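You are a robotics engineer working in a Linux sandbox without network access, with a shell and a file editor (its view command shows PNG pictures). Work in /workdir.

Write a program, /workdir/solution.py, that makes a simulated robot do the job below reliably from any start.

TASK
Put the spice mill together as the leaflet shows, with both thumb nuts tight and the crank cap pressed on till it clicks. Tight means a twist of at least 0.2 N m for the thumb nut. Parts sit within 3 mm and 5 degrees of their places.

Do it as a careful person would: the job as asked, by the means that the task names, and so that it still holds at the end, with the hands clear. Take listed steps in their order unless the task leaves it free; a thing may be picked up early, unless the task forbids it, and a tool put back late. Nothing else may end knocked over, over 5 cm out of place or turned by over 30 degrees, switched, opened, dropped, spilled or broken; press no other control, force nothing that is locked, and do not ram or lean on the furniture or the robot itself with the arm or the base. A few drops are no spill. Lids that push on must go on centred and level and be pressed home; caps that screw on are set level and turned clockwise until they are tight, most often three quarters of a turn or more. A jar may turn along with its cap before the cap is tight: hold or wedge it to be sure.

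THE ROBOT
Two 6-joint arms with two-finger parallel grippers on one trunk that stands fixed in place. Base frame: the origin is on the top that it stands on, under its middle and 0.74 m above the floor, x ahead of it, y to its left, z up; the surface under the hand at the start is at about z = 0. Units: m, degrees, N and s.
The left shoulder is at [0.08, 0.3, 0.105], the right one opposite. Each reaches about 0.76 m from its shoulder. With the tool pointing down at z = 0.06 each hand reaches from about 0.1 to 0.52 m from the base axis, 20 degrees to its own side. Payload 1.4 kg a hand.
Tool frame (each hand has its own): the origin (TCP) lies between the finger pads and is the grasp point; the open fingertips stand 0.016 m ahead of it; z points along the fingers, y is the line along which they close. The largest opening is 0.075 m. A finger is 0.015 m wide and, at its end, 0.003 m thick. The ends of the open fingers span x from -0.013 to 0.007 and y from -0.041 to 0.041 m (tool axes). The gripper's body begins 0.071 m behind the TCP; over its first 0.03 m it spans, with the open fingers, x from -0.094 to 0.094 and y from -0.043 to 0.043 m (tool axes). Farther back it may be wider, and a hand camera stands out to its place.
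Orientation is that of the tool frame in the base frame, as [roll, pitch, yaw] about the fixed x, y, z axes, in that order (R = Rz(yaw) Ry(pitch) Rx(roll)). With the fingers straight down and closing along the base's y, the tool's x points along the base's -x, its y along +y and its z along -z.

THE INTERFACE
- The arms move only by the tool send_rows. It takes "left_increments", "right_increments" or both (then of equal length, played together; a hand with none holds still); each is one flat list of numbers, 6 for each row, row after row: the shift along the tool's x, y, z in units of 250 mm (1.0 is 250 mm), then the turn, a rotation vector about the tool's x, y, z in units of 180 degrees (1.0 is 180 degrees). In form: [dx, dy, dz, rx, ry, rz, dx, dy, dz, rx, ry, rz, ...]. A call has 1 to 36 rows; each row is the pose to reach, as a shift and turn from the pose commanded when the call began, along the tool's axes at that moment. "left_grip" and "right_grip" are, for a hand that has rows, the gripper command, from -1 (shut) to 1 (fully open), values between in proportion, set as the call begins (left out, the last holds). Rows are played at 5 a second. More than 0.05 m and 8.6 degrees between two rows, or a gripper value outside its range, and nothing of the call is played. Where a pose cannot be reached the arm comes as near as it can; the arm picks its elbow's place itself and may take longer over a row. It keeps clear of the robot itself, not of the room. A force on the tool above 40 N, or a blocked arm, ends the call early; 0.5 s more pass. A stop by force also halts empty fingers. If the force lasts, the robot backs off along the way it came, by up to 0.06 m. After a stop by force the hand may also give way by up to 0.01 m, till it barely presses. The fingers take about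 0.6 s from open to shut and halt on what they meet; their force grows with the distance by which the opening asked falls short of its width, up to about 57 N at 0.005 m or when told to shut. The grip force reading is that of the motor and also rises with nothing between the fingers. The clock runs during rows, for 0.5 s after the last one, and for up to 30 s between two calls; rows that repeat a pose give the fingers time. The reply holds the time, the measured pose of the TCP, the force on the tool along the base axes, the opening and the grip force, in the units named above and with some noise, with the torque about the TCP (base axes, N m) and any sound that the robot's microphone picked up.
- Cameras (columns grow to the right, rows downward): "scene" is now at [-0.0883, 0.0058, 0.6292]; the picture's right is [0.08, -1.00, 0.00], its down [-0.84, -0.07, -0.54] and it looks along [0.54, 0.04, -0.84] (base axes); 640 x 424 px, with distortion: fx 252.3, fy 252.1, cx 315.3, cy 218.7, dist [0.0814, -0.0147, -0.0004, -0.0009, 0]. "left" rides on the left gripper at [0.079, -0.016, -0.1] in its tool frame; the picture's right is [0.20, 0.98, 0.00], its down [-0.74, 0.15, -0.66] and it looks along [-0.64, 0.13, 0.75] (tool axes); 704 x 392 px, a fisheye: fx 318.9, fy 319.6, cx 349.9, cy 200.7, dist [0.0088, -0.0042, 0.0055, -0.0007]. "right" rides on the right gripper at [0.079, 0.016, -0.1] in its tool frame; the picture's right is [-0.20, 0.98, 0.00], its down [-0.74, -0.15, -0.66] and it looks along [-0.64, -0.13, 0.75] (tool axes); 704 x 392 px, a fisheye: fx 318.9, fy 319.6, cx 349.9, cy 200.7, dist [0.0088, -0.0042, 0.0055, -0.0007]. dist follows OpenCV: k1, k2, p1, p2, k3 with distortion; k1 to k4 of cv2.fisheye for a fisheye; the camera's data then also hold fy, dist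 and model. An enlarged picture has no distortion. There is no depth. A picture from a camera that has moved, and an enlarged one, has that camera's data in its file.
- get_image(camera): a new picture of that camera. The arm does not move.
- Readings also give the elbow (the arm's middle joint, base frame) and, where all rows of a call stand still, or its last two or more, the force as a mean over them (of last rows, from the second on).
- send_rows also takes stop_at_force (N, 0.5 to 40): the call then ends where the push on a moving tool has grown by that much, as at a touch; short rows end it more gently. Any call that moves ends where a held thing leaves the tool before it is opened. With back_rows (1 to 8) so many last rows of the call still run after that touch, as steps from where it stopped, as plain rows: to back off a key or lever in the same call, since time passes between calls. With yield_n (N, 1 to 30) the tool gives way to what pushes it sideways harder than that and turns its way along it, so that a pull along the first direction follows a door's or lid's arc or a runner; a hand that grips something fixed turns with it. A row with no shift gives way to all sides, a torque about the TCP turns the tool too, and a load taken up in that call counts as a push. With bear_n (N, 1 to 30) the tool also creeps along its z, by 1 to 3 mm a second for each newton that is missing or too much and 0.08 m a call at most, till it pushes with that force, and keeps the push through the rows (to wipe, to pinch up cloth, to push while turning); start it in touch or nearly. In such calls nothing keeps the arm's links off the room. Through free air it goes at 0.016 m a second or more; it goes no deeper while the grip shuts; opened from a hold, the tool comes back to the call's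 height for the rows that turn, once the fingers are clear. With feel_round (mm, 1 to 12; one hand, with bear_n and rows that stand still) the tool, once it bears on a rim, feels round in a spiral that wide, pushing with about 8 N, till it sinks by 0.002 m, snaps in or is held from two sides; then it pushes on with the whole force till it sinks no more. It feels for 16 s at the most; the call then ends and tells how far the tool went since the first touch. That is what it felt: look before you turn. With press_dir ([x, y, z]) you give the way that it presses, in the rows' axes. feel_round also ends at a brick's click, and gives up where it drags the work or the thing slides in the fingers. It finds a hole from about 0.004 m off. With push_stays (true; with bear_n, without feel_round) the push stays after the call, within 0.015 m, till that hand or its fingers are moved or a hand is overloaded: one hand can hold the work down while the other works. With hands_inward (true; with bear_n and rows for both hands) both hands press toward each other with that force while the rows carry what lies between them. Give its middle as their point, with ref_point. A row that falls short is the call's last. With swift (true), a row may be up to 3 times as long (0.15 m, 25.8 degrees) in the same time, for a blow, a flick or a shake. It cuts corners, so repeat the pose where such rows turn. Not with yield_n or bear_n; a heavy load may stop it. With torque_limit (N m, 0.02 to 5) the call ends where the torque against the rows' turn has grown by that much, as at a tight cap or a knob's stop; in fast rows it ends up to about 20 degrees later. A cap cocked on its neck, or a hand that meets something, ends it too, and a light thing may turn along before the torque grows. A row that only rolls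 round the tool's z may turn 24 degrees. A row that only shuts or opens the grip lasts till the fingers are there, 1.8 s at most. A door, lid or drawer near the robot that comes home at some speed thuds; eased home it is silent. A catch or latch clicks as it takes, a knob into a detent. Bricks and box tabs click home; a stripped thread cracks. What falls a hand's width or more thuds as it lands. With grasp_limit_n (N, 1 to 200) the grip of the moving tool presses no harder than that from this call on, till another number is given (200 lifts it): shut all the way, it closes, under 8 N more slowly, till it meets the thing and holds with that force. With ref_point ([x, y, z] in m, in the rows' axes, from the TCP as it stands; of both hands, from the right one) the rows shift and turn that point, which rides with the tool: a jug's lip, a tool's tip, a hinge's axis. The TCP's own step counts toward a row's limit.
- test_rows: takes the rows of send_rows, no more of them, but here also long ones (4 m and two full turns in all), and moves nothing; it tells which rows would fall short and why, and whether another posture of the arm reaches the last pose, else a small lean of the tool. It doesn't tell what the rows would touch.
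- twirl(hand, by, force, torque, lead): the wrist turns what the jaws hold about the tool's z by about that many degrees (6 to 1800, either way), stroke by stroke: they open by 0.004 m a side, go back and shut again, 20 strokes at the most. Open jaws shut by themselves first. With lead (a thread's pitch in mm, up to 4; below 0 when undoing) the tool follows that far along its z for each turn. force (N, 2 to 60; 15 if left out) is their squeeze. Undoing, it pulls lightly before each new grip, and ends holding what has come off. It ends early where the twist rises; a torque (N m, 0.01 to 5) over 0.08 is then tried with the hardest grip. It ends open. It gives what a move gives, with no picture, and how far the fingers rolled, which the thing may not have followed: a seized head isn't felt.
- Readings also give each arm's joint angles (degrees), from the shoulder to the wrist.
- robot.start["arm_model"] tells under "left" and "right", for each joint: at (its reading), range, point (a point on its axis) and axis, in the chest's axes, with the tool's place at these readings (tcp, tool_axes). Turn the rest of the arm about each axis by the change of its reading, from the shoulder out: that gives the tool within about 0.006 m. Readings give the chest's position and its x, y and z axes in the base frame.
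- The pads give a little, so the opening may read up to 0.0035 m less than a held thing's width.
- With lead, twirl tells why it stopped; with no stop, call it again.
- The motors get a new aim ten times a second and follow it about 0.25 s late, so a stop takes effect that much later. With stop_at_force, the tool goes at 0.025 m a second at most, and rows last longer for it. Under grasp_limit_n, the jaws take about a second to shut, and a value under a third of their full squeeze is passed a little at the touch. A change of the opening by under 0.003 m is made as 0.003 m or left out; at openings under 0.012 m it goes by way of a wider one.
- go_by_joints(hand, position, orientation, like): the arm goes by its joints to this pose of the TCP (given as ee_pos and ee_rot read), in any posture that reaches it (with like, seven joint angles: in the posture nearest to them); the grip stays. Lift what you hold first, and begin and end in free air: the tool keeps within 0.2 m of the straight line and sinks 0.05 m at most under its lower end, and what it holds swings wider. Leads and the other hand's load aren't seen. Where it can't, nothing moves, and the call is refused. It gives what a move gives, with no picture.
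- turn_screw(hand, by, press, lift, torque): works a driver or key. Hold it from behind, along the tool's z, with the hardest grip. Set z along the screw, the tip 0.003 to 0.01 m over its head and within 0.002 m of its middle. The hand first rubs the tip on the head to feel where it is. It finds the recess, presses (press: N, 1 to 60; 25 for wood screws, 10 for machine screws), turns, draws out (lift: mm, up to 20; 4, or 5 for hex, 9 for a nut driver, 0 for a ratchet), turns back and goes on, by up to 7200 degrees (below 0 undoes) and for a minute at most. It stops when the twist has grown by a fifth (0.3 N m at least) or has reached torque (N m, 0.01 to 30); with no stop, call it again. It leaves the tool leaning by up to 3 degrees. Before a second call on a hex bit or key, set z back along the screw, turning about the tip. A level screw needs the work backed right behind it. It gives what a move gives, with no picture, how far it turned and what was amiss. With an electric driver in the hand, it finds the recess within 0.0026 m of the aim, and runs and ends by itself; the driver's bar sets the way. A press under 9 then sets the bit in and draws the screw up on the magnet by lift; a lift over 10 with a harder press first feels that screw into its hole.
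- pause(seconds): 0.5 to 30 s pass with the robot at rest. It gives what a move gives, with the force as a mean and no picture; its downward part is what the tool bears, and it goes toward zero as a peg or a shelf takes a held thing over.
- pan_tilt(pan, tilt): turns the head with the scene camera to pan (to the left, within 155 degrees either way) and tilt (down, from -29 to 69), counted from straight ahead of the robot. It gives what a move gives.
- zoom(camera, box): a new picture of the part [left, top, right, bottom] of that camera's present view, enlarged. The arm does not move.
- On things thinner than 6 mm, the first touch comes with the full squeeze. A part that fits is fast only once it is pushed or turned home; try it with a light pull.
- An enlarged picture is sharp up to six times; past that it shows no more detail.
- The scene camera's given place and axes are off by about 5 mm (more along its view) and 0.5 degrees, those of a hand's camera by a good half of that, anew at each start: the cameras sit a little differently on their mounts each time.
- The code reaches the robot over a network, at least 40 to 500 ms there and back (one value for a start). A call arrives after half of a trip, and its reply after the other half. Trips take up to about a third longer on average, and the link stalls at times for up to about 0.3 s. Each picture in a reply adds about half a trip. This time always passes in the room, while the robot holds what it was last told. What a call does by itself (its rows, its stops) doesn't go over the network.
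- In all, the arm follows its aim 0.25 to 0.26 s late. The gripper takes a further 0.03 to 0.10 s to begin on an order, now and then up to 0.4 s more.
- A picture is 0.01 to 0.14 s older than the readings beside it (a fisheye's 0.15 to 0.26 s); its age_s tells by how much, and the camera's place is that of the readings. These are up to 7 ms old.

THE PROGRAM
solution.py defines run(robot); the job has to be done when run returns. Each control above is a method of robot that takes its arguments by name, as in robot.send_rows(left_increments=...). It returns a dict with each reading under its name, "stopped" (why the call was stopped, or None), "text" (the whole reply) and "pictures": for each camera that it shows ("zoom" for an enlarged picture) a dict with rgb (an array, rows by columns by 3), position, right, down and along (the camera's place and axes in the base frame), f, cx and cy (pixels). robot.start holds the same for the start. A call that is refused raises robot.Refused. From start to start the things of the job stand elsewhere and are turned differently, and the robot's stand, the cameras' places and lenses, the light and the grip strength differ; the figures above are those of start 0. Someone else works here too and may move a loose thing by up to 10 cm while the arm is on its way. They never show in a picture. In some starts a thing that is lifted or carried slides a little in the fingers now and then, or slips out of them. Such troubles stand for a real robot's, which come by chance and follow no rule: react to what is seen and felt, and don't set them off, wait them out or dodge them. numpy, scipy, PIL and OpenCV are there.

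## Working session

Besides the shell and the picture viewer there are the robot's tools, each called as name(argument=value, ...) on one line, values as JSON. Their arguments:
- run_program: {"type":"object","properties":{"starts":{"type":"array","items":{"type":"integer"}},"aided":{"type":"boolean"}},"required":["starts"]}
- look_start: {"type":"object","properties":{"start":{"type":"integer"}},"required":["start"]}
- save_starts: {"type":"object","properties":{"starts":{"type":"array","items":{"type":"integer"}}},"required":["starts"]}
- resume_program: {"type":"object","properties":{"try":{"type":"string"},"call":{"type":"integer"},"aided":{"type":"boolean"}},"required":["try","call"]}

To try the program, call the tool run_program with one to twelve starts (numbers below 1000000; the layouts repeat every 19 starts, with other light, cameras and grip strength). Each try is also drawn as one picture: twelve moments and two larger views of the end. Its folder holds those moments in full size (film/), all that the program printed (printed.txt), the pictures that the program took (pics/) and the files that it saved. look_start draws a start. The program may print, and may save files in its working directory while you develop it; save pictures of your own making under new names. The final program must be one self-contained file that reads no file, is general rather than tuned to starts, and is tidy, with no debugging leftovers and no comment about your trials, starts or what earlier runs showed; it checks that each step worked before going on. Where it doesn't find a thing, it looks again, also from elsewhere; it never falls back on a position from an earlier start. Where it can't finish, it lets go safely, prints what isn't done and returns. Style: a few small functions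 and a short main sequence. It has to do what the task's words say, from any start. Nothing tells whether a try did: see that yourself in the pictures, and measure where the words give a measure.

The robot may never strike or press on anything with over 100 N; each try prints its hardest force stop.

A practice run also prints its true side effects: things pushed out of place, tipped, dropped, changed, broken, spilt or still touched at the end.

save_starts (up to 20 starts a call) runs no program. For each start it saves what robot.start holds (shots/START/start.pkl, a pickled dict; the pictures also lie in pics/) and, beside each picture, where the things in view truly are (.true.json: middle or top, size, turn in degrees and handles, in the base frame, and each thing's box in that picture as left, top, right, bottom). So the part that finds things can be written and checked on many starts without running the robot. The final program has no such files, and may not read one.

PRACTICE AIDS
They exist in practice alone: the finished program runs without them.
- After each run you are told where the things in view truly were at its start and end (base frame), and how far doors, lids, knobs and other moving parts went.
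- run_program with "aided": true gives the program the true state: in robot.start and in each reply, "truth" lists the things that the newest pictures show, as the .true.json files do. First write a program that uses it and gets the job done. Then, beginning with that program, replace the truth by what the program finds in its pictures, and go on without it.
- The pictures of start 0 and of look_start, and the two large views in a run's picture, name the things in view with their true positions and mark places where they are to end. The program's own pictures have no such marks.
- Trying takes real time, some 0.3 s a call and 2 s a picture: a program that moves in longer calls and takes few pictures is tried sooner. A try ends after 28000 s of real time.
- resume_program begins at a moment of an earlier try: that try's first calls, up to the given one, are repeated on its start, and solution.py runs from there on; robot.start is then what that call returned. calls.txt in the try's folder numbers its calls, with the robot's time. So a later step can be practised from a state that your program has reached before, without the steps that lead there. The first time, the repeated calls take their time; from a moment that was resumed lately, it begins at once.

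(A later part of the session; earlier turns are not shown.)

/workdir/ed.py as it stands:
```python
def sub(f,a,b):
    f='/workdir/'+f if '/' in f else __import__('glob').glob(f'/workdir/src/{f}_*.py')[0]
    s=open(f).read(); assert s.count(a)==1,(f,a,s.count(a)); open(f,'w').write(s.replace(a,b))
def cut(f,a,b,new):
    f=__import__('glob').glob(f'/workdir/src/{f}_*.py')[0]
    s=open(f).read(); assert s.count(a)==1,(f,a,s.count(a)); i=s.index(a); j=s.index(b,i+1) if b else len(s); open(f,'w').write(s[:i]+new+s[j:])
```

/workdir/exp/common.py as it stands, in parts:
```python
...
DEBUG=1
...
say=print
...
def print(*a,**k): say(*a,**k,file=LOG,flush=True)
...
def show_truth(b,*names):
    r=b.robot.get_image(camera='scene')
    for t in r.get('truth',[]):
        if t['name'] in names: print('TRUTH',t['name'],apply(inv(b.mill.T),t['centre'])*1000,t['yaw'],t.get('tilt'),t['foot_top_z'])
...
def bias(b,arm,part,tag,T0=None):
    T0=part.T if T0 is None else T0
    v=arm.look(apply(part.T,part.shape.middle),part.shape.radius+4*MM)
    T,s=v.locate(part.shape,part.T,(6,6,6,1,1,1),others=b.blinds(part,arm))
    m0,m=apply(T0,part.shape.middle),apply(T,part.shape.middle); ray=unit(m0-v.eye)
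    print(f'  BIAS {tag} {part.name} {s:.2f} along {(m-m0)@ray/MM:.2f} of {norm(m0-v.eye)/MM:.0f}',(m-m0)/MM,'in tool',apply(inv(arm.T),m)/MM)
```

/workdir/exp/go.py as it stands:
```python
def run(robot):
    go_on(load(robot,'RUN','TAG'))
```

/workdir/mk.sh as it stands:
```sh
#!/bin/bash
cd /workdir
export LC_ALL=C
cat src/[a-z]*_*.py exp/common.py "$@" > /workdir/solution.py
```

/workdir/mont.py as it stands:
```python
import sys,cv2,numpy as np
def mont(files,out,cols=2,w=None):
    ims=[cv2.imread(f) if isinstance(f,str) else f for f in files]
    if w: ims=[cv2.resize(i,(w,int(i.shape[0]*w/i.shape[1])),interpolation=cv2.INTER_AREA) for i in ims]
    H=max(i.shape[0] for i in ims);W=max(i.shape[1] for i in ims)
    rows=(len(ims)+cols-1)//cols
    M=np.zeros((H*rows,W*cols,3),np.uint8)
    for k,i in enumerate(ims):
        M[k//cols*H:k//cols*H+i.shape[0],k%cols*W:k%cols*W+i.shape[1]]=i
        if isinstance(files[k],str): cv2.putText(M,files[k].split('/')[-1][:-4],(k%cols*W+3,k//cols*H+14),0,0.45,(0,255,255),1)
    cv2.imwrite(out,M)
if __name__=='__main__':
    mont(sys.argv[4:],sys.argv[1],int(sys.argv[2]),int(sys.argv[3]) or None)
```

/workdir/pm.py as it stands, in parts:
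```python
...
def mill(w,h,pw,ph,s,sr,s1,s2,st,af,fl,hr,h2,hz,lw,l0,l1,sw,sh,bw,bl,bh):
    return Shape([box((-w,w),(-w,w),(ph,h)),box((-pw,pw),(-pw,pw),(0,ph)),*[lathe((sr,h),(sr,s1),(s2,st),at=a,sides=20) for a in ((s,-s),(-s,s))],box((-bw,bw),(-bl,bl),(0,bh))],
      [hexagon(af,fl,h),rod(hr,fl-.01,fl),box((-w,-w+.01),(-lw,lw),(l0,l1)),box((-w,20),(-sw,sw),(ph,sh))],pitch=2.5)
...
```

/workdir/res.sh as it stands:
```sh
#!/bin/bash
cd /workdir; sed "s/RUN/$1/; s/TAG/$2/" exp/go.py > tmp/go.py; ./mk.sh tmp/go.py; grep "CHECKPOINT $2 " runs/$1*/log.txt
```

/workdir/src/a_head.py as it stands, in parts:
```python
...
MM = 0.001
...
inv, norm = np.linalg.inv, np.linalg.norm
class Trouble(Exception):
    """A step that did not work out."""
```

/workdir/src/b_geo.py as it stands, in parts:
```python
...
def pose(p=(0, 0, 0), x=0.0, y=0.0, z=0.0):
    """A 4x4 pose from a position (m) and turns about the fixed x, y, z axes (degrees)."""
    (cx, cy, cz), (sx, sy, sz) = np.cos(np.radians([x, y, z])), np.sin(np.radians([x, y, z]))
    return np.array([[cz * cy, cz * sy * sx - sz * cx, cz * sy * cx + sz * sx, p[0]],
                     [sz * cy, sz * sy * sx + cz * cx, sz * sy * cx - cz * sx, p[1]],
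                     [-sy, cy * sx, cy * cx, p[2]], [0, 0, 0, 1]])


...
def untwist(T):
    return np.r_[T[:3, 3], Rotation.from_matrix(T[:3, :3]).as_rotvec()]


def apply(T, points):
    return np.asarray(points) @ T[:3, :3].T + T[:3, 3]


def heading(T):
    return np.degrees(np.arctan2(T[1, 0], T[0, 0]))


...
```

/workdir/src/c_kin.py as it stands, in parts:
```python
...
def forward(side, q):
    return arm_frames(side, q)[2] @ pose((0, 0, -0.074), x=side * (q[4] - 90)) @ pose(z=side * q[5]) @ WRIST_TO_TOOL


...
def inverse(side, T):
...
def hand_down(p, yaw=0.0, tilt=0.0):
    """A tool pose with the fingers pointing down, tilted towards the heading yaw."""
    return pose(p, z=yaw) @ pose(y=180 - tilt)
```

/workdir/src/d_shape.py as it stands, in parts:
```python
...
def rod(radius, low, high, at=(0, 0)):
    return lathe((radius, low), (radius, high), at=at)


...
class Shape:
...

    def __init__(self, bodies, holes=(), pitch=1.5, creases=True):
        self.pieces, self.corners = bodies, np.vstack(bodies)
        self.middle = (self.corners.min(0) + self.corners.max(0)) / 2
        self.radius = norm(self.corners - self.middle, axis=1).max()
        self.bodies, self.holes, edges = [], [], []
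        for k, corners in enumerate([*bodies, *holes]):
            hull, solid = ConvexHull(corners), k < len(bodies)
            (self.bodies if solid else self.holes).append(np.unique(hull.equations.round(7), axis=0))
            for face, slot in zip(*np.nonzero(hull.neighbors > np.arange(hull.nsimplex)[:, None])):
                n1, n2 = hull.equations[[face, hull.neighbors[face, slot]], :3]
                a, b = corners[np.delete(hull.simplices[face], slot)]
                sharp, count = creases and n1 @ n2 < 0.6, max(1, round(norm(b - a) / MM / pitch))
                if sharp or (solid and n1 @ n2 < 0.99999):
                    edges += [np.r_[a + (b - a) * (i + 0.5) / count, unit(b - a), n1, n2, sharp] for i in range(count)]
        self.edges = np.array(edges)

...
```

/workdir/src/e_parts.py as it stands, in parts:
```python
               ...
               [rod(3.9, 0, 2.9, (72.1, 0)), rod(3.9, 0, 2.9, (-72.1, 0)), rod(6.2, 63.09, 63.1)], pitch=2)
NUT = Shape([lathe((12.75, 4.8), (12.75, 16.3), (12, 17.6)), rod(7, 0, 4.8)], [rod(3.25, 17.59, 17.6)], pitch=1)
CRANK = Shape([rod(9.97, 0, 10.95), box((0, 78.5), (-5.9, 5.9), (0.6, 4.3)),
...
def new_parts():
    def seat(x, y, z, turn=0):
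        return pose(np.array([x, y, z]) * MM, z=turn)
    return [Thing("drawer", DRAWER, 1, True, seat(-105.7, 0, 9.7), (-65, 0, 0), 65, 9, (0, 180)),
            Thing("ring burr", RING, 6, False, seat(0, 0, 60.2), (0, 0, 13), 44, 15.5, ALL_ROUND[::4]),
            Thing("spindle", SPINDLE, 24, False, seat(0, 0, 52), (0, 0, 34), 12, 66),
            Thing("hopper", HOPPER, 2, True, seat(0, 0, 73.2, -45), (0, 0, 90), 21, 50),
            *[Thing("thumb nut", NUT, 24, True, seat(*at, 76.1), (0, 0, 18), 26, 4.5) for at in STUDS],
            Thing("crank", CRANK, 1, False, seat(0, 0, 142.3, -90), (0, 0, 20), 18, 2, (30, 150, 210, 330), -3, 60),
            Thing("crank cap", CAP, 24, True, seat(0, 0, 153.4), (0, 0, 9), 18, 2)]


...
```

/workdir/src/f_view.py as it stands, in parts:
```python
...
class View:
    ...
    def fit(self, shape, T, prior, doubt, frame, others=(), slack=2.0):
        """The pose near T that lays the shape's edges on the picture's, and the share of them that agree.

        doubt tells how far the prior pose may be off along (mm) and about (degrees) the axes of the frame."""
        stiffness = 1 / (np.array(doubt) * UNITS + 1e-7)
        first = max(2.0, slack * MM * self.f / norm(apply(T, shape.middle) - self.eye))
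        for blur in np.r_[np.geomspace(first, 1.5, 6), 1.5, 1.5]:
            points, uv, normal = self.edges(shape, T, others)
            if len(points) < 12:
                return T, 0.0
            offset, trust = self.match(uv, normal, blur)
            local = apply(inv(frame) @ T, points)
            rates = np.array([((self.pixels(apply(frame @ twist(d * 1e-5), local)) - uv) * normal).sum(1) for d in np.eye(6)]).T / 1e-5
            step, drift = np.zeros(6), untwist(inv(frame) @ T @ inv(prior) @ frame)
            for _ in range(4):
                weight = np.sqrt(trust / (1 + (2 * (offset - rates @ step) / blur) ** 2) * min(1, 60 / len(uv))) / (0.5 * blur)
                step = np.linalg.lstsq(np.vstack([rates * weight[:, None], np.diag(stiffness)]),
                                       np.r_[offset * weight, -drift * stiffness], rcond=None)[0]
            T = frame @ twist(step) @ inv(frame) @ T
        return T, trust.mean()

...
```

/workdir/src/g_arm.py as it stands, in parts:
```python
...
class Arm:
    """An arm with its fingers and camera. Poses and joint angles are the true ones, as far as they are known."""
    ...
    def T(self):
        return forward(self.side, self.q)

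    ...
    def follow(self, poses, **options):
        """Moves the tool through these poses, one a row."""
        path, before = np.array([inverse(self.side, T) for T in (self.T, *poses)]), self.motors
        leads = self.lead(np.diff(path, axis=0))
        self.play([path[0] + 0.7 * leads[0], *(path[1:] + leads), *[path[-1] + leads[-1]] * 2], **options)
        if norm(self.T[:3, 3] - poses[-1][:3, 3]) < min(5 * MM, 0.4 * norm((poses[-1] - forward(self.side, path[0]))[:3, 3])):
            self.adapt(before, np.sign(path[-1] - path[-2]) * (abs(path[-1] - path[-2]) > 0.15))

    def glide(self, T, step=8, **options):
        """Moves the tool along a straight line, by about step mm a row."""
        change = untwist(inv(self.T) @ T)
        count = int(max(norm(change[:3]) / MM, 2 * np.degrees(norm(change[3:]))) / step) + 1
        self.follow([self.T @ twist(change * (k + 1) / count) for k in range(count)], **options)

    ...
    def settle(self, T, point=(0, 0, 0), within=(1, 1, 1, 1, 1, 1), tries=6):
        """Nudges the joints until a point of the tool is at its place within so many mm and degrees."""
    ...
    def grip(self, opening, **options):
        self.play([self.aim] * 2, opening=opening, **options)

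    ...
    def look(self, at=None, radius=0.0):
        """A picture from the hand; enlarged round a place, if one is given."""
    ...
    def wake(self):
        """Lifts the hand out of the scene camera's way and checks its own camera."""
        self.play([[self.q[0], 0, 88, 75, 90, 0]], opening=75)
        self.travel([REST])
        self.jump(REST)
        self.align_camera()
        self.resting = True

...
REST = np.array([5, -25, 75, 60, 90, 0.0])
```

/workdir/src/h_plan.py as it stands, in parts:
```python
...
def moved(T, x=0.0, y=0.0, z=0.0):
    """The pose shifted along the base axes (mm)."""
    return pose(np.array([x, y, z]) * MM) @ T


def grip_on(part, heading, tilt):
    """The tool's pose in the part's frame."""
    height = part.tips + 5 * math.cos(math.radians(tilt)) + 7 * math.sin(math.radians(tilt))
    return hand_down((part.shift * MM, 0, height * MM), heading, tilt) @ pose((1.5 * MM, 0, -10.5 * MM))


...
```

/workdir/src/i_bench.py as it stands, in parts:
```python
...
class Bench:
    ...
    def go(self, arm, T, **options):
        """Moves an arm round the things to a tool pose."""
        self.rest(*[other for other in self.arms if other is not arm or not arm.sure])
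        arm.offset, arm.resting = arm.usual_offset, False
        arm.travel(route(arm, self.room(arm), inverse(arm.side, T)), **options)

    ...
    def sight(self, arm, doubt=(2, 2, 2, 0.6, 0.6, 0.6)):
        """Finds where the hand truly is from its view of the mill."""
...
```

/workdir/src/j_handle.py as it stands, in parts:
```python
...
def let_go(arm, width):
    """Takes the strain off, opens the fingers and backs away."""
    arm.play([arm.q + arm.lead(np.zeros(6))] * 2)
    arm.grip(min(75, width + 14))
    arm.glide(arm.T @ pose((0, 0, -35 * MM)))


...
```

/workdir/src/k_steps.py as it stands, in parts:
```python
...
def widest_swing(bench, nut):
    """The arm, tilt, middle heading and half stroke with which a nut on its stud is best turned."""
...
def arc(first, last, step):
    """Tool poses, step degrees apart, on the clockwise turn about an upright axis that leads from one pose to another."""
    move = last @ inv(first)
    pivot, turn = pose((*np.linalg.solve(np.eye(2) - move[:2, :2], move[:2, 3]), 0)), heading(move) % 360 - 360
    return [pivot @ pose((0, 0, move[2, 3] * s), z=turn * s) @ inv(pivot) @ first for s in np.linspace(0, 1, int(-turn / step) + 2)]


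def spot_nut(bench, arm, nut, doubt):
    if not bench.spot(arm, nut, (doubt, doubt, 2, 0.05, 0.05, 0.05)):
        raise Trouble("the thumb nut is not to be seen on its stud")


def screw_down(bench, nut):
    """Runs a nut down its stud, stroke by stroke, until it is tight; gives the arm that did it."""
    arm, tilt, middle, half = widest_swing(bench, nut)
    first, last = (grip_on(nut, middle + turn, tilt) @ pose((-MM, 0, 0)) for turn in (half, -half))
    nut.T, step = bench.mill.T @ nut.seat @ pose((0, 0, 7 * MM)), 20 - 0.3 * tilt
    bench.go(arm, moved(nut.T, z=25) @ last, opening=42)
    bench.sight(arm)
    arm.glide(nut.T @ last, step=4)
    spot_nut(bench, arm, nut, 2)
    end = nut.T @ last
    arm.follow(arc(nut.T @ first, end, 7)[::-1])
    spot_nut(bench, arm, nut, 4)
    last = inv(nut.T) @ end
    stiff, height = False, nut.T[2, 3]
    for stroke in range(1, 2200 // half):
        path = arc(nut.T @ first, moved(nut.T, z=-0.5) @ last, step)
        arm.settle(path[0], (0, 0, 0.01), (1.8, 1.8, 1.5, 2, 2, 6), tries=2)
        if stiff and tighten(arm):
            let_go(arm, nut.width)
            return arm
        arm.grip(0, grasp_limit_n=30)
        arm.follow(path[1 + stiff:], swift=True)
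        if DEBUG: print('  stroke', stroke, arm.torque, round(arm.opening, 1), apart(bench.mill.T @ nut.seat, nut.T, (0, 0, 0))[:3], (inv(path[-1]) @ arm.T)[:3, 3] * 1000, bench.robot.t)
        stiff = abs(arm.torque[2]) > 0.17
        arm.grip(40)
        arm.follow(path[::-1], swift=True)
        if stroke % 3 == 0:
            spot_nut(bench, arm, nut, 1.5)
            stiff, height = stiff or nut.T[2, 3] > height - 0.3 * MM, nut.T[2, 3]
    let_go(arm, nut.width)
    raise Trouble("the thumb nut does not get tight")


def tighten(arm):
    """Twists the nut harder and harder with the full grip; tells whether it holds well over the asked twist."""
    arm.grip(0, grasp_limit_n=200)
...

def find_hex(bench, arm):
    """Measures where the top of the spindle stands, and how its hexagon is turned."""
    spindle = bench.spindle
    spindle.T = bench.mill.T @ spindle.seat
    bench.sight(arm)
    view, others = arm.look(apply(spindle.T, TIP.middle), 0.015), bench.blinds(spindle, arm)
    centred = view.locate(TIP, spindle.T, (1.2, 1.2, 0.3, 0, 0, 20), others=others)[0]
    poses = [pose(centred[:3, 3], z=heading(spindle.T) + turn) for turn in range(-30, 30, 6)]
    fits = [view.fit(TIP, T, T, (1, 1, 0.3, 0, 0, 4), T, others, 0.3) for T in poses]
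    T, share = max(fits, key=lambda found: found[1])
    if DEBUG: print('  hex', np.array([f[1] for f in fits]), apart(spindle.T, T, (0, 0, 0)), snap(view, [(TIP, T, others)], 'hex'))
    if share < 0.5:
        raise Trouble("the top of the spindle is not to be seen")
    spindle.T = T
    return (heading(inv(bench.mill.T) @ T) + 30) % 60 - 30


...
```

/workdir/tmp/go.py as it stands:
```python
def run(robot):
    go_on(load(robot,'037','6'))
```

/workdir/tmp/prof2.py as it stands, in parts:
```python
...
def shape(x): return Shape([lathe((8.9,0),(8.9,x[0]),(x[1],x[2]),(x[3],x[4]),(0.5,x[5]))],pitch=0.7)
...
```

```bash
cd /workdir; rm -f tmp/a.png; python3 mont.py tmp/a.png 3 520 runs/042_start1/d0{85,86,87,90,92,93}_*.jpg;  cut -c1-170 runs/042_start2/log.txt | grep -v "^  check\|^  sight\|^  patch" | sed -n '/CHECKPOINT 3/,$p' | head -120
```

```text
CHECKPOINT 3 252 t 416.4
plan thumb nut 9.7 right 0 -45 
  spot thumb nut 0.68 [-4.01  2.92  1.16 -0.04  0.57  0.14] #78
  spot thumb nut 0.64 [ 0.6  -0.9  -0.34 -0.52  0.23  0.1 ] #79
  BIAS grasp thumb nut 0.62 along -0.88 of 140 [-0.7   0.72  0.37] in tool [-0.05  0.86 10.94]
  hold thumb nut 25.3 49.7N 0.56 [ 1.64  0.09 -1.11  0.73 -0.29  0.04] [ 0.08 -0.06 10.42] #80
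  hold thumb nut 25.3 50.2N 0.59 [ 0.01  0.01  0.08 -0.03  0.55  0.01] [ 0.19 -0.04 10.51] #81
  align [ -0.22  -4.74 -13.88  -0.47  -0.18  -0.11]
  align [-0.44  2.53  2.3   0.21  0.21 -1.87]
  align [-0.19  1.02 -0.48 -0.39  0.5  -2.02]
  align [-0.45  0.2  -0.61 -0.44  0.55 -1.02]
   dip (0, 0) [-0.18 -0.04 -4.82 -0.06  0.84  1.12] [-3.  -1.2 -0.8]
   advance 0.0 [-0.01  0.09  0.49  0.04  0.19 -0.17] [6.2 1.7 0.8]
swing [(6.5, 'right', 0, 330, 15), (8.0, 'right', 0, 315, 30), (9.5, 'right', 0, 315, 45), (11.0, 'right', 0, 0, 60), (12.5, 'right', 0, 345, 75)]
  spot thumb nut 0.58 [-0.57  0.69  1.76 -0.01 -0.   -0.  ] #87
  spot thumb nut 0.59 [ 0.91  1.6   3.24  0.   -0.01  0.  ] #88
  stroke 1 [ 0.06 -0.15  0.07] 25.3 [ 0.34  2.29 12.  ] [ 2.4   1.16 -2.74] 488.7
  stroke 2 [ 0.05 -0.1   0.03] 25.4 [ 0.34  2.29 12.  ] [ 1.61  0.86 -2.46] 497.5
  stroke 3 [ 0.02 -0.21  0.06] 25.6 [ 0.34  2.29 12.  ] [ 1.77  1.   -1.68] 506.6
  spot thumb nut 0.57 [-0.31 -0.59 -0.32 -0.    0.   -0.  ] #89
  stroke 4 [-0.01 -0.23  0.06] 25.6 [ 0.04  1.7  11.69] [ 2.72  1.34 -1.78] 517.7
  stroke 5 [-0.03 -0.15  0.04] 25.3 [ 0.04  1.7  11.69] [ 2.45  1.22 -1.85] 526.5
  stroke 6 [-0.03 -0.23  0.04] 24.8 [ 0.04  1.7  11.69] [ 3.35  1.33 -2.05] 535.7
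  spot thumb nut 0.56 [-0.35  0.4  -0.76 -0.    0.   -0.  ] #90
  stroke 7 [ 0.03 -0.26  0.06] 24.8 [-0.32  2.1  10.93] [ 2.47  1.34 -2.7 ] 546.5
  stroke 8 [ 0.04 -0.26  0.06] 25.0 [-0.32  2.1  10.93] [ 2.94  1.85 -2.39] 557.0
  stroke 9 [ 0.05 -0.26  0.05] 24.8 [-0.32  2.1  10.93] [ 2.04  1.55 -1.79] 565.9
  spot thumb nut 0.55 [ 0.18 -0.35 -1.56  0.    0.   -0.  ] #91
  stroke 10 [ 0.04 -0.23  0.07] 24.8 [-0.14  1.75  9.37] [ 2.68  1.49 -3.16] 575.7
  stroke 11 [ 0.02 -0.29  0.09] 24.6 [-0.14  1.75  9.37] [ 1.91  1.32 -1.65] 584.7
  stroke 12 [ 0.02 -0.23  0.02] 25.0 [-0.14  1.75  9.37] [ 2.32  1.38 -2.02] 593.8
  spot thumb nut 0.54 [ 0.34  0.55 -1.74 -0.   -0.   -0.  ] #92
  stroke 13 [ 0.02 -0.22  0.06] 24.8 [0.21 2.29 7.63] [ 2.15  1.02 -3.64] 606.2
  stroke 14 [ 0.09 -0.23  0.07] 24.6 [0.21 2.29 7.63] [ 1.34  1.11 -2.75] 615.3
  stroke 15 [ 0.01 -0.17  0.08] 24.8 [0.21 2.29 7.63] [ 1.47  1.02 -2.64] 624.5
  spot thumb nut 0.54 [ 0.08 -0.42 -0.75 -0.   -0.    0.  ] #93
  stroke 16 [ 0.02 -0.09  0.13] 24.8 [0.28 1.87 6.88] [ 1.78  0.92 -2.58] 634.7
  stroke 17 [-0.02 -0.05  0.07] 24.8 [0.28 1.87 6.88] [ 2.12  1.14 -2.77] 644.5
  stroke 18 [-0.01 -0.15  0.05] 25.0 [0.28 1.87 6.88] [ 4.36  1.14 -2.75] 654.0
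  spot thumb nut 0.57 [ 0.05  0.58 -0.79  0.   -0.01 -0.  ] #94
  stroke 19 [0.05 0.07 0.09] 24.8 [0.34 2.45 6.08] [ 1.09  0.96 -3.44] 664.1
  stroke 20 [ 0.02 -0.08  0.02] 25.0 [0.34 2.45 6.08] [ 0.79  0.83 -3.01] 673.3
  stroke 21 [ 0.04 -0.09  0.01] 24.8 [0.34 2.45 6.08] [ 1.37  0.97 -2.09] 682.9
  spot thumb nut 0.60 [-0.55  0.1   0.22  0.   -0.01 -0.  ] #95
   tighten 4 [-0.03 -0.09  0.13] -124.5 [-0.37 -0.02 -0.76  0.46 -0.2   1.46] 50.4
   tighten 6 [-0.02 -0.03 -0.01] -127.0 [-0.49  0.16 -1.01  0.82 -0.48  0.82] 49.9
  stroke 22 [ 0.02 -0.01  0.06] 25.0 [-0.21  2.55  6.31] [ 1.95  1.1  -3.04] 698.1
  stroke 23 [-0.05  0.06  0.12] 25.1 [-0.21  2.55  6.31] [ 2.21  1.64 -3.12] 709.1
  stroke 24 [-0.01 -0.1   0.05] 25.3 [-0.21  2.55  6.31] [ 1.37  1.39 -2.87] 719.3
  spot thumb nut 0.54 [-0.02  0.07 -0.02  0.01  0.   -0.  ] #96
   tighten 4 [-0.03 -0.05  0.17] -123.2 [-0.36  0.03 -0.83  0.12 -0.27  1.72] 49.6
   tighten 6 [-0.04 -0.08  0.12] -125.0 [-0.38  0.22 -1.09  0.28 -0.25  1.9 ] 49.6
   tighten 8 [-0.01  0.    0.1 ] -127.5 [-0.4   0.32 -1.21  0.48 -0.36  1.38] 50.0
  stroke 25 [ 0.06 -0.06  0.07] 25.3 [-0.24  2.62  6.29] [ 2.46  1.66 -2.74] 736.4
  stroke 26 [-0.03 -0.08  0.1 ] 24.3 [-0.24  2.62  6.29] [14.84  2.32 -3.59] 747.1
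  stroke 27 [ 0.08 -0.1   0.17] 25.3 [-0.24  2.62  6.29] [ 1.96  1.76 -2.64] 757.9
  spot thumb nut 0.52 [ 0.4  -0.45 -0.16 -0.   -0.    0.  ] #97
   tighten 4 [ 0.02 -0.08  0.17] -123.9 [-0.38 -0.03 -0.77  0.37 -0.14  2.02] 50.3
   tighten 6 [-0.03 -0.09  0.13] -126.1 [-0.39  0.15 -0.99  0.58 -0.23  1.81] 50.2
   tighten 8 [-0.03 -0.04  0.12] -128.4 [-0.46  0.29 -1.17  0.79 -0.34  1.44] 50.5
  stroke 28 [-0.03 -0.07  0.05] 25.3 [0.17 2.17 6.13] [ 1.6   0.81 -2.83] 773.6
Mishap: the thumb nut does not get tight.
swing [(6.5, 'right', 0, 330, 15), (8.0, 'right', 0, 315, 30), (9.5, 'right', 0, 315, 45), (11.0, 'right', 0, 0, 60), (12.5, 'right', 0, 345, 75)]
  spot thumb nut 0.62 [ 0.81  0.83 -4.3   0.01 -0.   -0.  ] #99
  spot thumb nut 0.57 [ 0.44  1.38  1.49 -0.   -0.   -0.  ] #100
  stroke 1 [ 0.09 -0.05  0.17] 25.4 [1.24 2.21 4.18] [ 3.13  0.45 -1.41] 809.8
  stroke 2 [-0.05  0.14  0.1 ] 25.4 [1.24 2.21 4.18] [ 2.18  0.31 -2.18] 820.0
  stroke 3 [0.   0.03 0.15] 25.4 [1.24 2.21 4.18] [ 3.24  0.39 -1.64] 830.5
  spot thumb nut 0.56 [-0.45  0.49  0.09  0.    0.   -0.  ] #101
   tighten 4 [0.01 0.16 0.25] -123.0 [-0.18  0.03 -0.71  0.28  0.03  2.65] 49.7
   tighten 6 [0.04 0.18 0.18] -125.3 [-0.16  0.3  -1.02  0.65  0.01  2.36] 50.2
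   tighten 8 [0.06 0.23 0.17] -127.5 [-0.22  0.38 -1.15  0.72 -0.07  2.11] 50.1
   tighten 10 [0.1  0.25 0.1 ] -130.0 [-0.19  0.49 -1.27  0.95 -0.07  1.63] 50.0
  stroke 4 [-0.07 -0.13  0.1 ] 25.4 [0.79 2.7  4.27] [ 7.45  1.63 -1.93] 847.7
  stroke 5 [-0.01 -0.12  0.14] 25.4 [0.79 2.7  4.27] [ 7.99  1.8  -2.33] 858.6
  stroke 6 [-0.05 -0.06  0.15] 25.4 [0.79 2.7  4.27] [ 7.08  1.65 -2.34] 869.2
  spot thumb nut 0.58 [ 0.2   0.28 -0.27 -0.01 -0.    0.  ] #102
   tighten 4 [-0.01  0.01  0.29] -122.9 [-0.18 -0.01 -0.7   0.3   0.05  2.81] 49.9
   tighten 6 [0.01 0.1  0.2 ] -125.2 [-0.19  0.13 -0.86  0.58 -0.01  2.49] 49.8
   tighten 8 [-0.02  0.1   0.17] -127.6 [-0.18  0.28 -1.09  0.68 -0.1   2.1 ] 50.2
   tighten 10 [0.   0.15 0.1 ] -129.8 [-0.14  0.37 -1.19  0.84  0.    1.95] 50.0
  stroke 7 [-0.06  0.02  0.14] 25.4 [0.99 2.97 4.01] [ 1.26  0.85 -1.85] 886.3
  stroke 8 [-0.07 -0.1   0.13] 25.4 [0.99 2.97 4.01] [ 6.78  1.4  -1.91] 896.9
  stroke 9 [0.06 0.02 0.2 ] 25.4 [0.99 2.97 4.01] [ 2.47  0.46 -2.55] 907.2
  spot thumb nut 0.55 [-0.14 -1.16 -0.55 -0.   -0.    0.  ] #103
   tighten 4 [-0.02  0.01  0.27] -123.4 [-0.18  0.04 -0.73  0.29  0.04  2.68] 49.5
   tighten 6 [0.   0.08 0.24] -125.5 [-0.27  0.21 -0.93  0.62 -0.11  2.48] 49.9
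   tighten 8 [-0.01  0.12  0.18] -127.8 [-0.29  0.38 -1.19  0.82 -0.25  2.17] 50.0
   tighten 10 [0.   0.08 0.13] -130.0 [-0.29  0.44 -1.23  0.9  -0.28  1.97] 49.6
  stroke 10 [0.03 0.03 0.11] 25.4 [0.84 1.81 3.46] [ 2.51  1.12 -1.95] 924.4
  stroke 11 [-0.06  0.02  0.14] 25.6 [0.84 1.81 3.46] [ 2.09  0.84 -2.32] 934.6
  stroke 12 [0.03 0.   0.16] 25.6 [0.84 1.81 3.46] [ 3.03  1.   -1.66] 945.1
  spot thumb nut 0.54 [ 0.33  0.3   0.88 -0.   -0.    0.  ] #104
   tighten 4 [0.03 0.16 0.3 ] -123.0 [-0.28  0.04 -0.66  0.2  -0.06  2.8 ] 49.7
   tighten 6 [0.03 0.1  0.27] -124.9 [-0.24  0.13 -0.8   0.26  0.02  2.95] 49.9
   tighten 8 [0.03 0.18 0.22] -127.1 [-0.27  0.31 -1.02  0.54 -0.05  2.71] 50.4
   tighten 10 [0.   0.14 0.14] -129.7 [-0.22  0.4  -1.15  0.67 -0.11  2.16] 50.0
  stroke 13 [-0.02  0.05  0.14] 25.6 [1.18 2.11 4.33] [ 2.09  0.49 -2.09] 962.4
  stroke 14 [-0.08 -0.04  0.17] 25.6 [1.18 2.11 4.33] [ 7.07  1.27 -2.65] 972.8
  stroke 15 [-0.07  0.01  0.15] 25.6 [1.18 2.11 4.33] [ 0.14  0.92 -2.36] 983.1
  spot thumb nut 0.53 [ 0.17 -0.04  0.15 -0.01 -0.   -0.  ] #105
   tighten 4 [0.06 0.22 0.34] -122.8 [-0.22  0.   -0.75  0.02 -0.01  2.95] 49.6
   tighten 6 [0.05 0.19 0.32] -124.8 [-0.17  0.12 -0.91  0.1   0.08  3.  ] 49.8
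   tighten 8 [0.05 0.17 0.25] -127.0 [-0.16  0.32 -1.17  0.35  0.11  2.81] 50.3
   tighten 10 [0.07 0.21 0.17] -129.6 [-0.15  0.44 -1.3   0.59  0.11  2.22] 49.6
   STOP 555 stopped in row 9 (right hand): the held thing left the tool; the commanded pose is now the measured one
Mishap: the right arm was stopped (stopped in row 9 (right hand): the held thing left the tool; the commanded pose is now the measured one).
swing [(6.5, 'right', 0, 330, 15), (8.0, 'right', 0, 315, 30), (9.5, 'right', 0, 315, 45), (11.0, 'right', 0, 0, 60), (12.5, 'right', 0, 345, 75)]
  spot thumb nut 0.61 [ 0.21  1.18 -2.88  0.    0.    0.  ] #107
  spot thumb nut 0.52 [ 0.4   0.99  2.89 -0.    0.01 -0.  ] #108
   STOP 567 stopped in row 7 (right hand): the held thing left the tool; the commanded pose is now the measured one
Mishap: the right arm was stopped (stopped in row 7 (right hand): the held thing left the tool; the commanded pose is now the measured one).
Not fitted: thumb nut, thumb nut, crank, crank cap.
TRUTH mill drawer [-28.48   8.93  29.  ] -90.0 0 [0.01, 0.049]
TRUTH ring burr [ 6.44 12.01 73.  ] -150.0 0 [0.06, 0.086]
TRUTH burr spindle [  6.47  11.01 107.  ] -153.0 0 [0.052, 0.162]
TRUTH brass hopper [  5.47  10.98 106.  ] -45.0 0 [0.074, 0.137]
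TRUTH mill crank [ -56.77 -208.05   16.  ] 143.0 0 [0.0, 0.033]
TRUTH thumb nut [ 78.86 193.34   9.  ] 9.0 0 [0.0, 0.018]
TRUTH thumb nut [ 59.03 -38.39  86.  ] -30.0 0 [0.077, 0.095]
```

View /workdir/tmp/a.png

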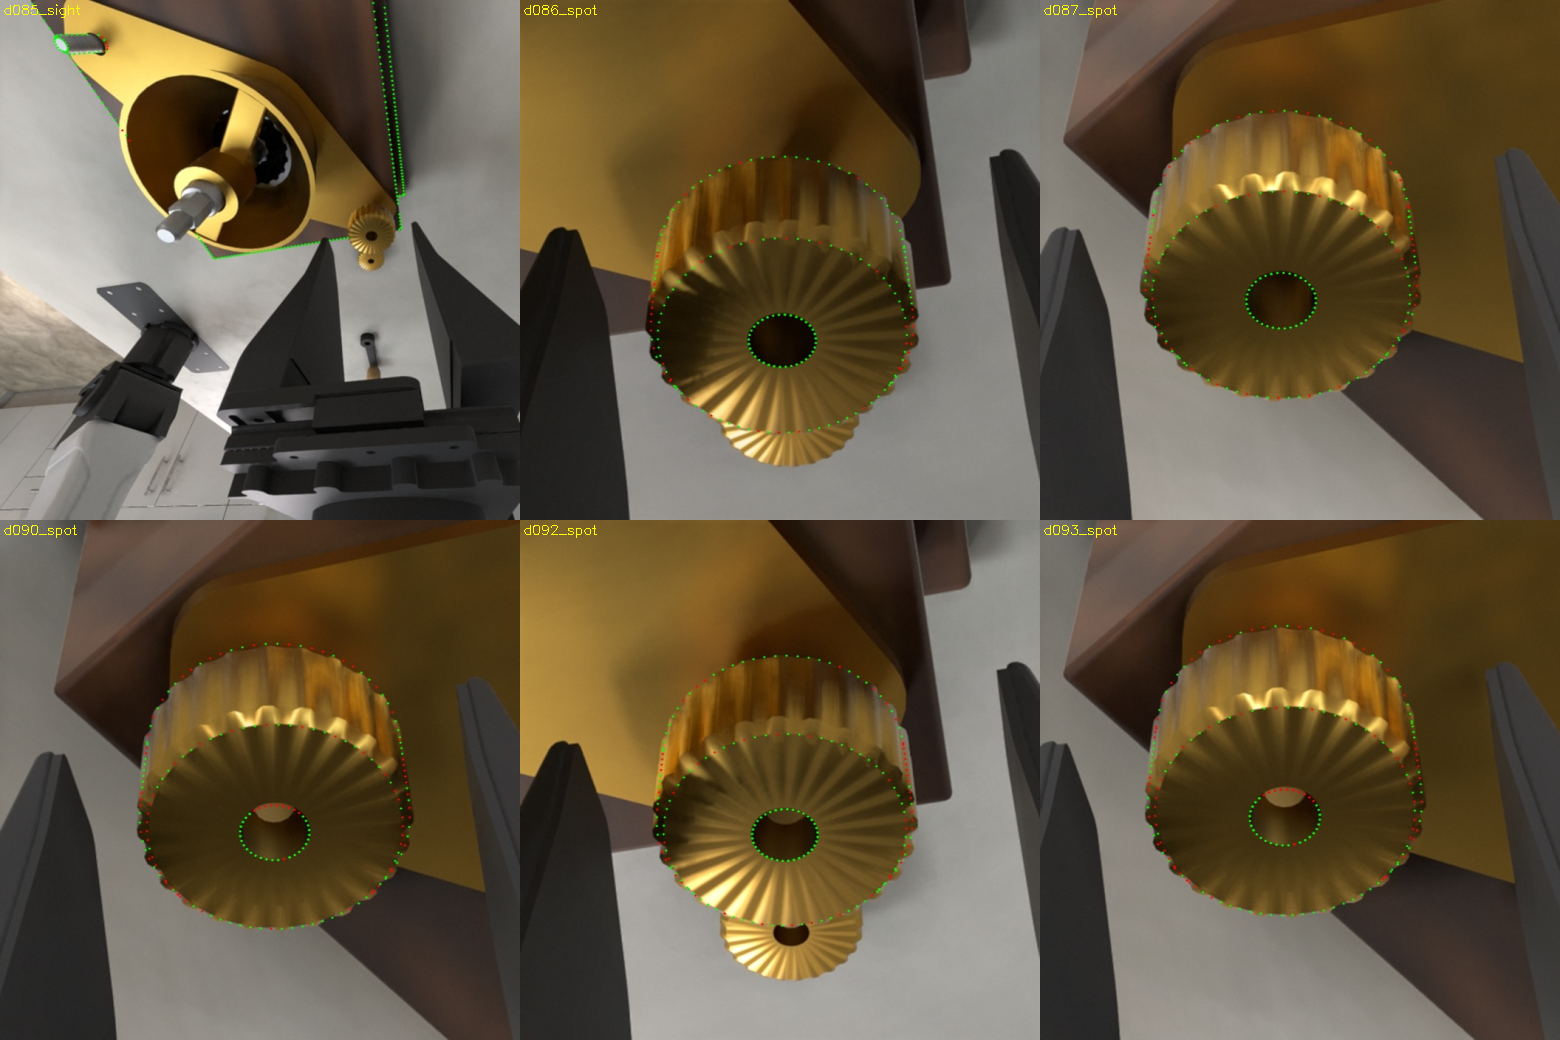

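```bash
cd /workdir; cat > tmp/e.py <<'EOF'
from ed import *
sub('d','pitch=1.5, creases=True):\n        self.pieces, self.corners = bodies, np.vstack(bodies)','pitch=1.5, creases=True, rough=0.0):\n        self.pieces, self.corners, self.rough = bodies, np.vstack(bodies), rough')
sub('f','''        first = max(2.0, slack * MM * self.f / norm(apply(T, shape.middle) - self.eye))
        for blur in np.r_[np.geomspace(first, 1.5, 6), 1.5, 1.5]:''','''        scale = MM * self.f / norm(apply(T, shape.middle) - self.eye)
        last = max(1.5, shape.rough * scale)
        for blur in np.r_[np.geomspace(max(2.0, slack * scale), last, 6), last, last]:''')
sub('e','[rod(3.25, 17.59, 17.6)], pitch=1)','[rod(3.25, 17.59, 17.6)], pitch=1, rough=0.25)')
sub('e','seat(*at, 76.1)','seat(*at, 76.6)')
cut('k','def spot_nut(','def find_hex(','''def screw_down(bench, nut):
    """Runs a nut down its stud, stroke by stroke, until it is tight; gives the arm that did it."""
    arm, tilt, middle, half = widest_swing(bench, nut)
    seat = bench.mill.T @ nut.seat
    first, last = (seat @ grip_on(nut, middle + turn, tilt) @ pose((-MM, 0, 0)) for turn in (half, -half))
    nut.T = moved(seat, z=4)
    bench.go(arm, moved(last, z=30), opening=42)
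    bench.sight(arm)
    arm.glide(last, step=4)
    bench.sight(arm)
    if DEBUG: bias(bench, arm, nut, 'last', seat); show_truth(bench, 'thumb nut')
    readings = inverse(arm.side, last) - arm.offset
    arm.follow(arc(first, last, 7)[::-1])
    bench.sight(arm)
    if DEBUG: bias(bench, arm, nut, 'first', seat)
    path = arc(first, moved(forward(arm.side, readings + arm.offset), z=-0.5), 20 - 0.3 * tilt)
    for stroke in range(1800 // half):
        arm.settle(path[0], (0, 0, 0.01), (1.8, 1.8, 1.5, 2, 2, 6), tries=2)
        arm.grip(0, grasp_limit_n=200)
        try:
            arm.follow(path[1:], swift=True, torque_limit=0.3)
        except Trouble:
            if DEBUG: print('  stop', stroke, arm.torque, arm.force, round(arm.opening, 1), round(heading(inv(first) @ arm.T))); show_truth(bench, 'thumb nut')
            let_go(arm, nut.width)
            if "torque" not in arm.stopped:
                raise
            return arm
        if DEBUG: print('  stroke', stroke, arm.torque, round(arm.opening, 1), (inv(path[-1]) @ arm.T)[:3, 3] * 1000, bench.robot.t, nut_truth(bench, arm, nut))
        arm.grip(40)
        arm.follow(path[::-1], swift=True)
    let_go(arm, nut.width)
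    raise Trouble("the thumb nut does not get tight")


''')
sub('k','''            let_go(arm, nut.width)
            if "torque" not in arm.stopped:
                raise
''','''            if "torque" not in arm.stopped:
                raise
            let_go(arm, nut.width)
''')
open('exp/common.py','a').write('''
def nut_truth(b,arm,nut):
    arm.look(apply(nut.T,nut.shape.middle),0.03)
    ts=[t for t in b.robot.last.get('truth',[]) if t['name']=='thumb nut' and norm(np.array(t['centre'])-nut.T[:3,3])<0.04]
    return ts and (ts[0]['centre'][2],ts[0]['yaw'],ts[0].get('tilt'))
''')
EOF
python3 tmp/e.py; ./res.sh 042_start2 3; cat > exp/guard.py <<'EOF'
def run(robot):
    for name in ('left','right'):
        arm=Arm(robot,name); arm.wake()
    rows=[]
    q1=inverse(arm.side,hand_down((0.25,-0.02,0.05),90,16))
    qs=list(np.linspace(REST,q1,6)[1:])
    Ts=[forward(arm.side,q) for q in qs]+[hand_down((x,-0.02,0.05),90,16) for x in np.arange(0.24,0.03,-0.01)]
    steps=[untwist(inv(arm.sent) @ T) / np.repeat([0.25, np.pi], 3) for T in Ts]
    r=robot.test_rows(right_increments=np.ravel(steps).tolist())
    say(r['text']); say({k:v for k,v in r.items() if k!='text'})
EOF
```

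```text
CHECKPOINT 3 252 t 416.4
```

resume_program(try="042_start2", call=252, aided=true)

```text
start 2: the program ran to its end; ended at 978 s after 328 calls; force stops 0; side effects: none; picture: runs/043_start2/film.png
truly, at the start (base frame, m): mill drawer middle [0.189, -0.232, 0.02], turned -86.0 degrees; ring burr middle [0.473, 0.069, 0.013], turned -155.0 degrees; burr spindle middle [0.303, 0.144, 0.063], turned -112.0 degrees; brass hopper middle [0.334, -0.474, 0.032], turned -178.0 degrees; mill crank middle [0.255, -0.337, 0.016], turned 143.0 degrees; thumb nut middle [0.403, 0.06, 0.009], turned 9.0 degrees; thumb nut middle [0.199, -0.432, 0.009], turned 16.0 degrees; crank cap middle [0.104, 0.04, 0.009], turned -80.0 degrees; spindle block middle [0.303, 0.144, 0.008], turned -112.0 degrees; leaflet middle [0.629, 0.08, 0.133], turned -90.0 degrees; wooden key middle [0.315, 0.661, 0.006], turned -87.0 degrees; wooden key middle [0.315, 0.713, 0.006], turned -93.0 degrees
truly, at the end (base frame, m): mill drawer middle [0.29, -0.121, 0.029], turned -90.0 degrees; ring burr middle [0.325, -0.119, 0.073], turned -150.0 degrees; burr spindle middle [0.324, -0.12, 0.107], turned -153.0 degrees; brass hopper middle [0.324, -0.12, 0.106], turned -45.0 degrees; mill crank middle [0.255, -0.337, 0.016], turned 143.0 degrees; thumb nut middle [0.274, -0.069, 0.088], turned -32.0 degrees; thumb nut middle [0.376, -0.171, 0.086], turned -21.0 degrees; crank cap middle [0.104, 0.04, 0.009], turned -80.0 degrees; spindle block middle [0.302, 0.143, 0.008], turned -112.0 degrees
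466 the thumb nut is not on its seat
535 the thumb nut is not on its seat
577 the thumb nut is not on its seat
['thumb nut', 'crank', 'crank cap']
```

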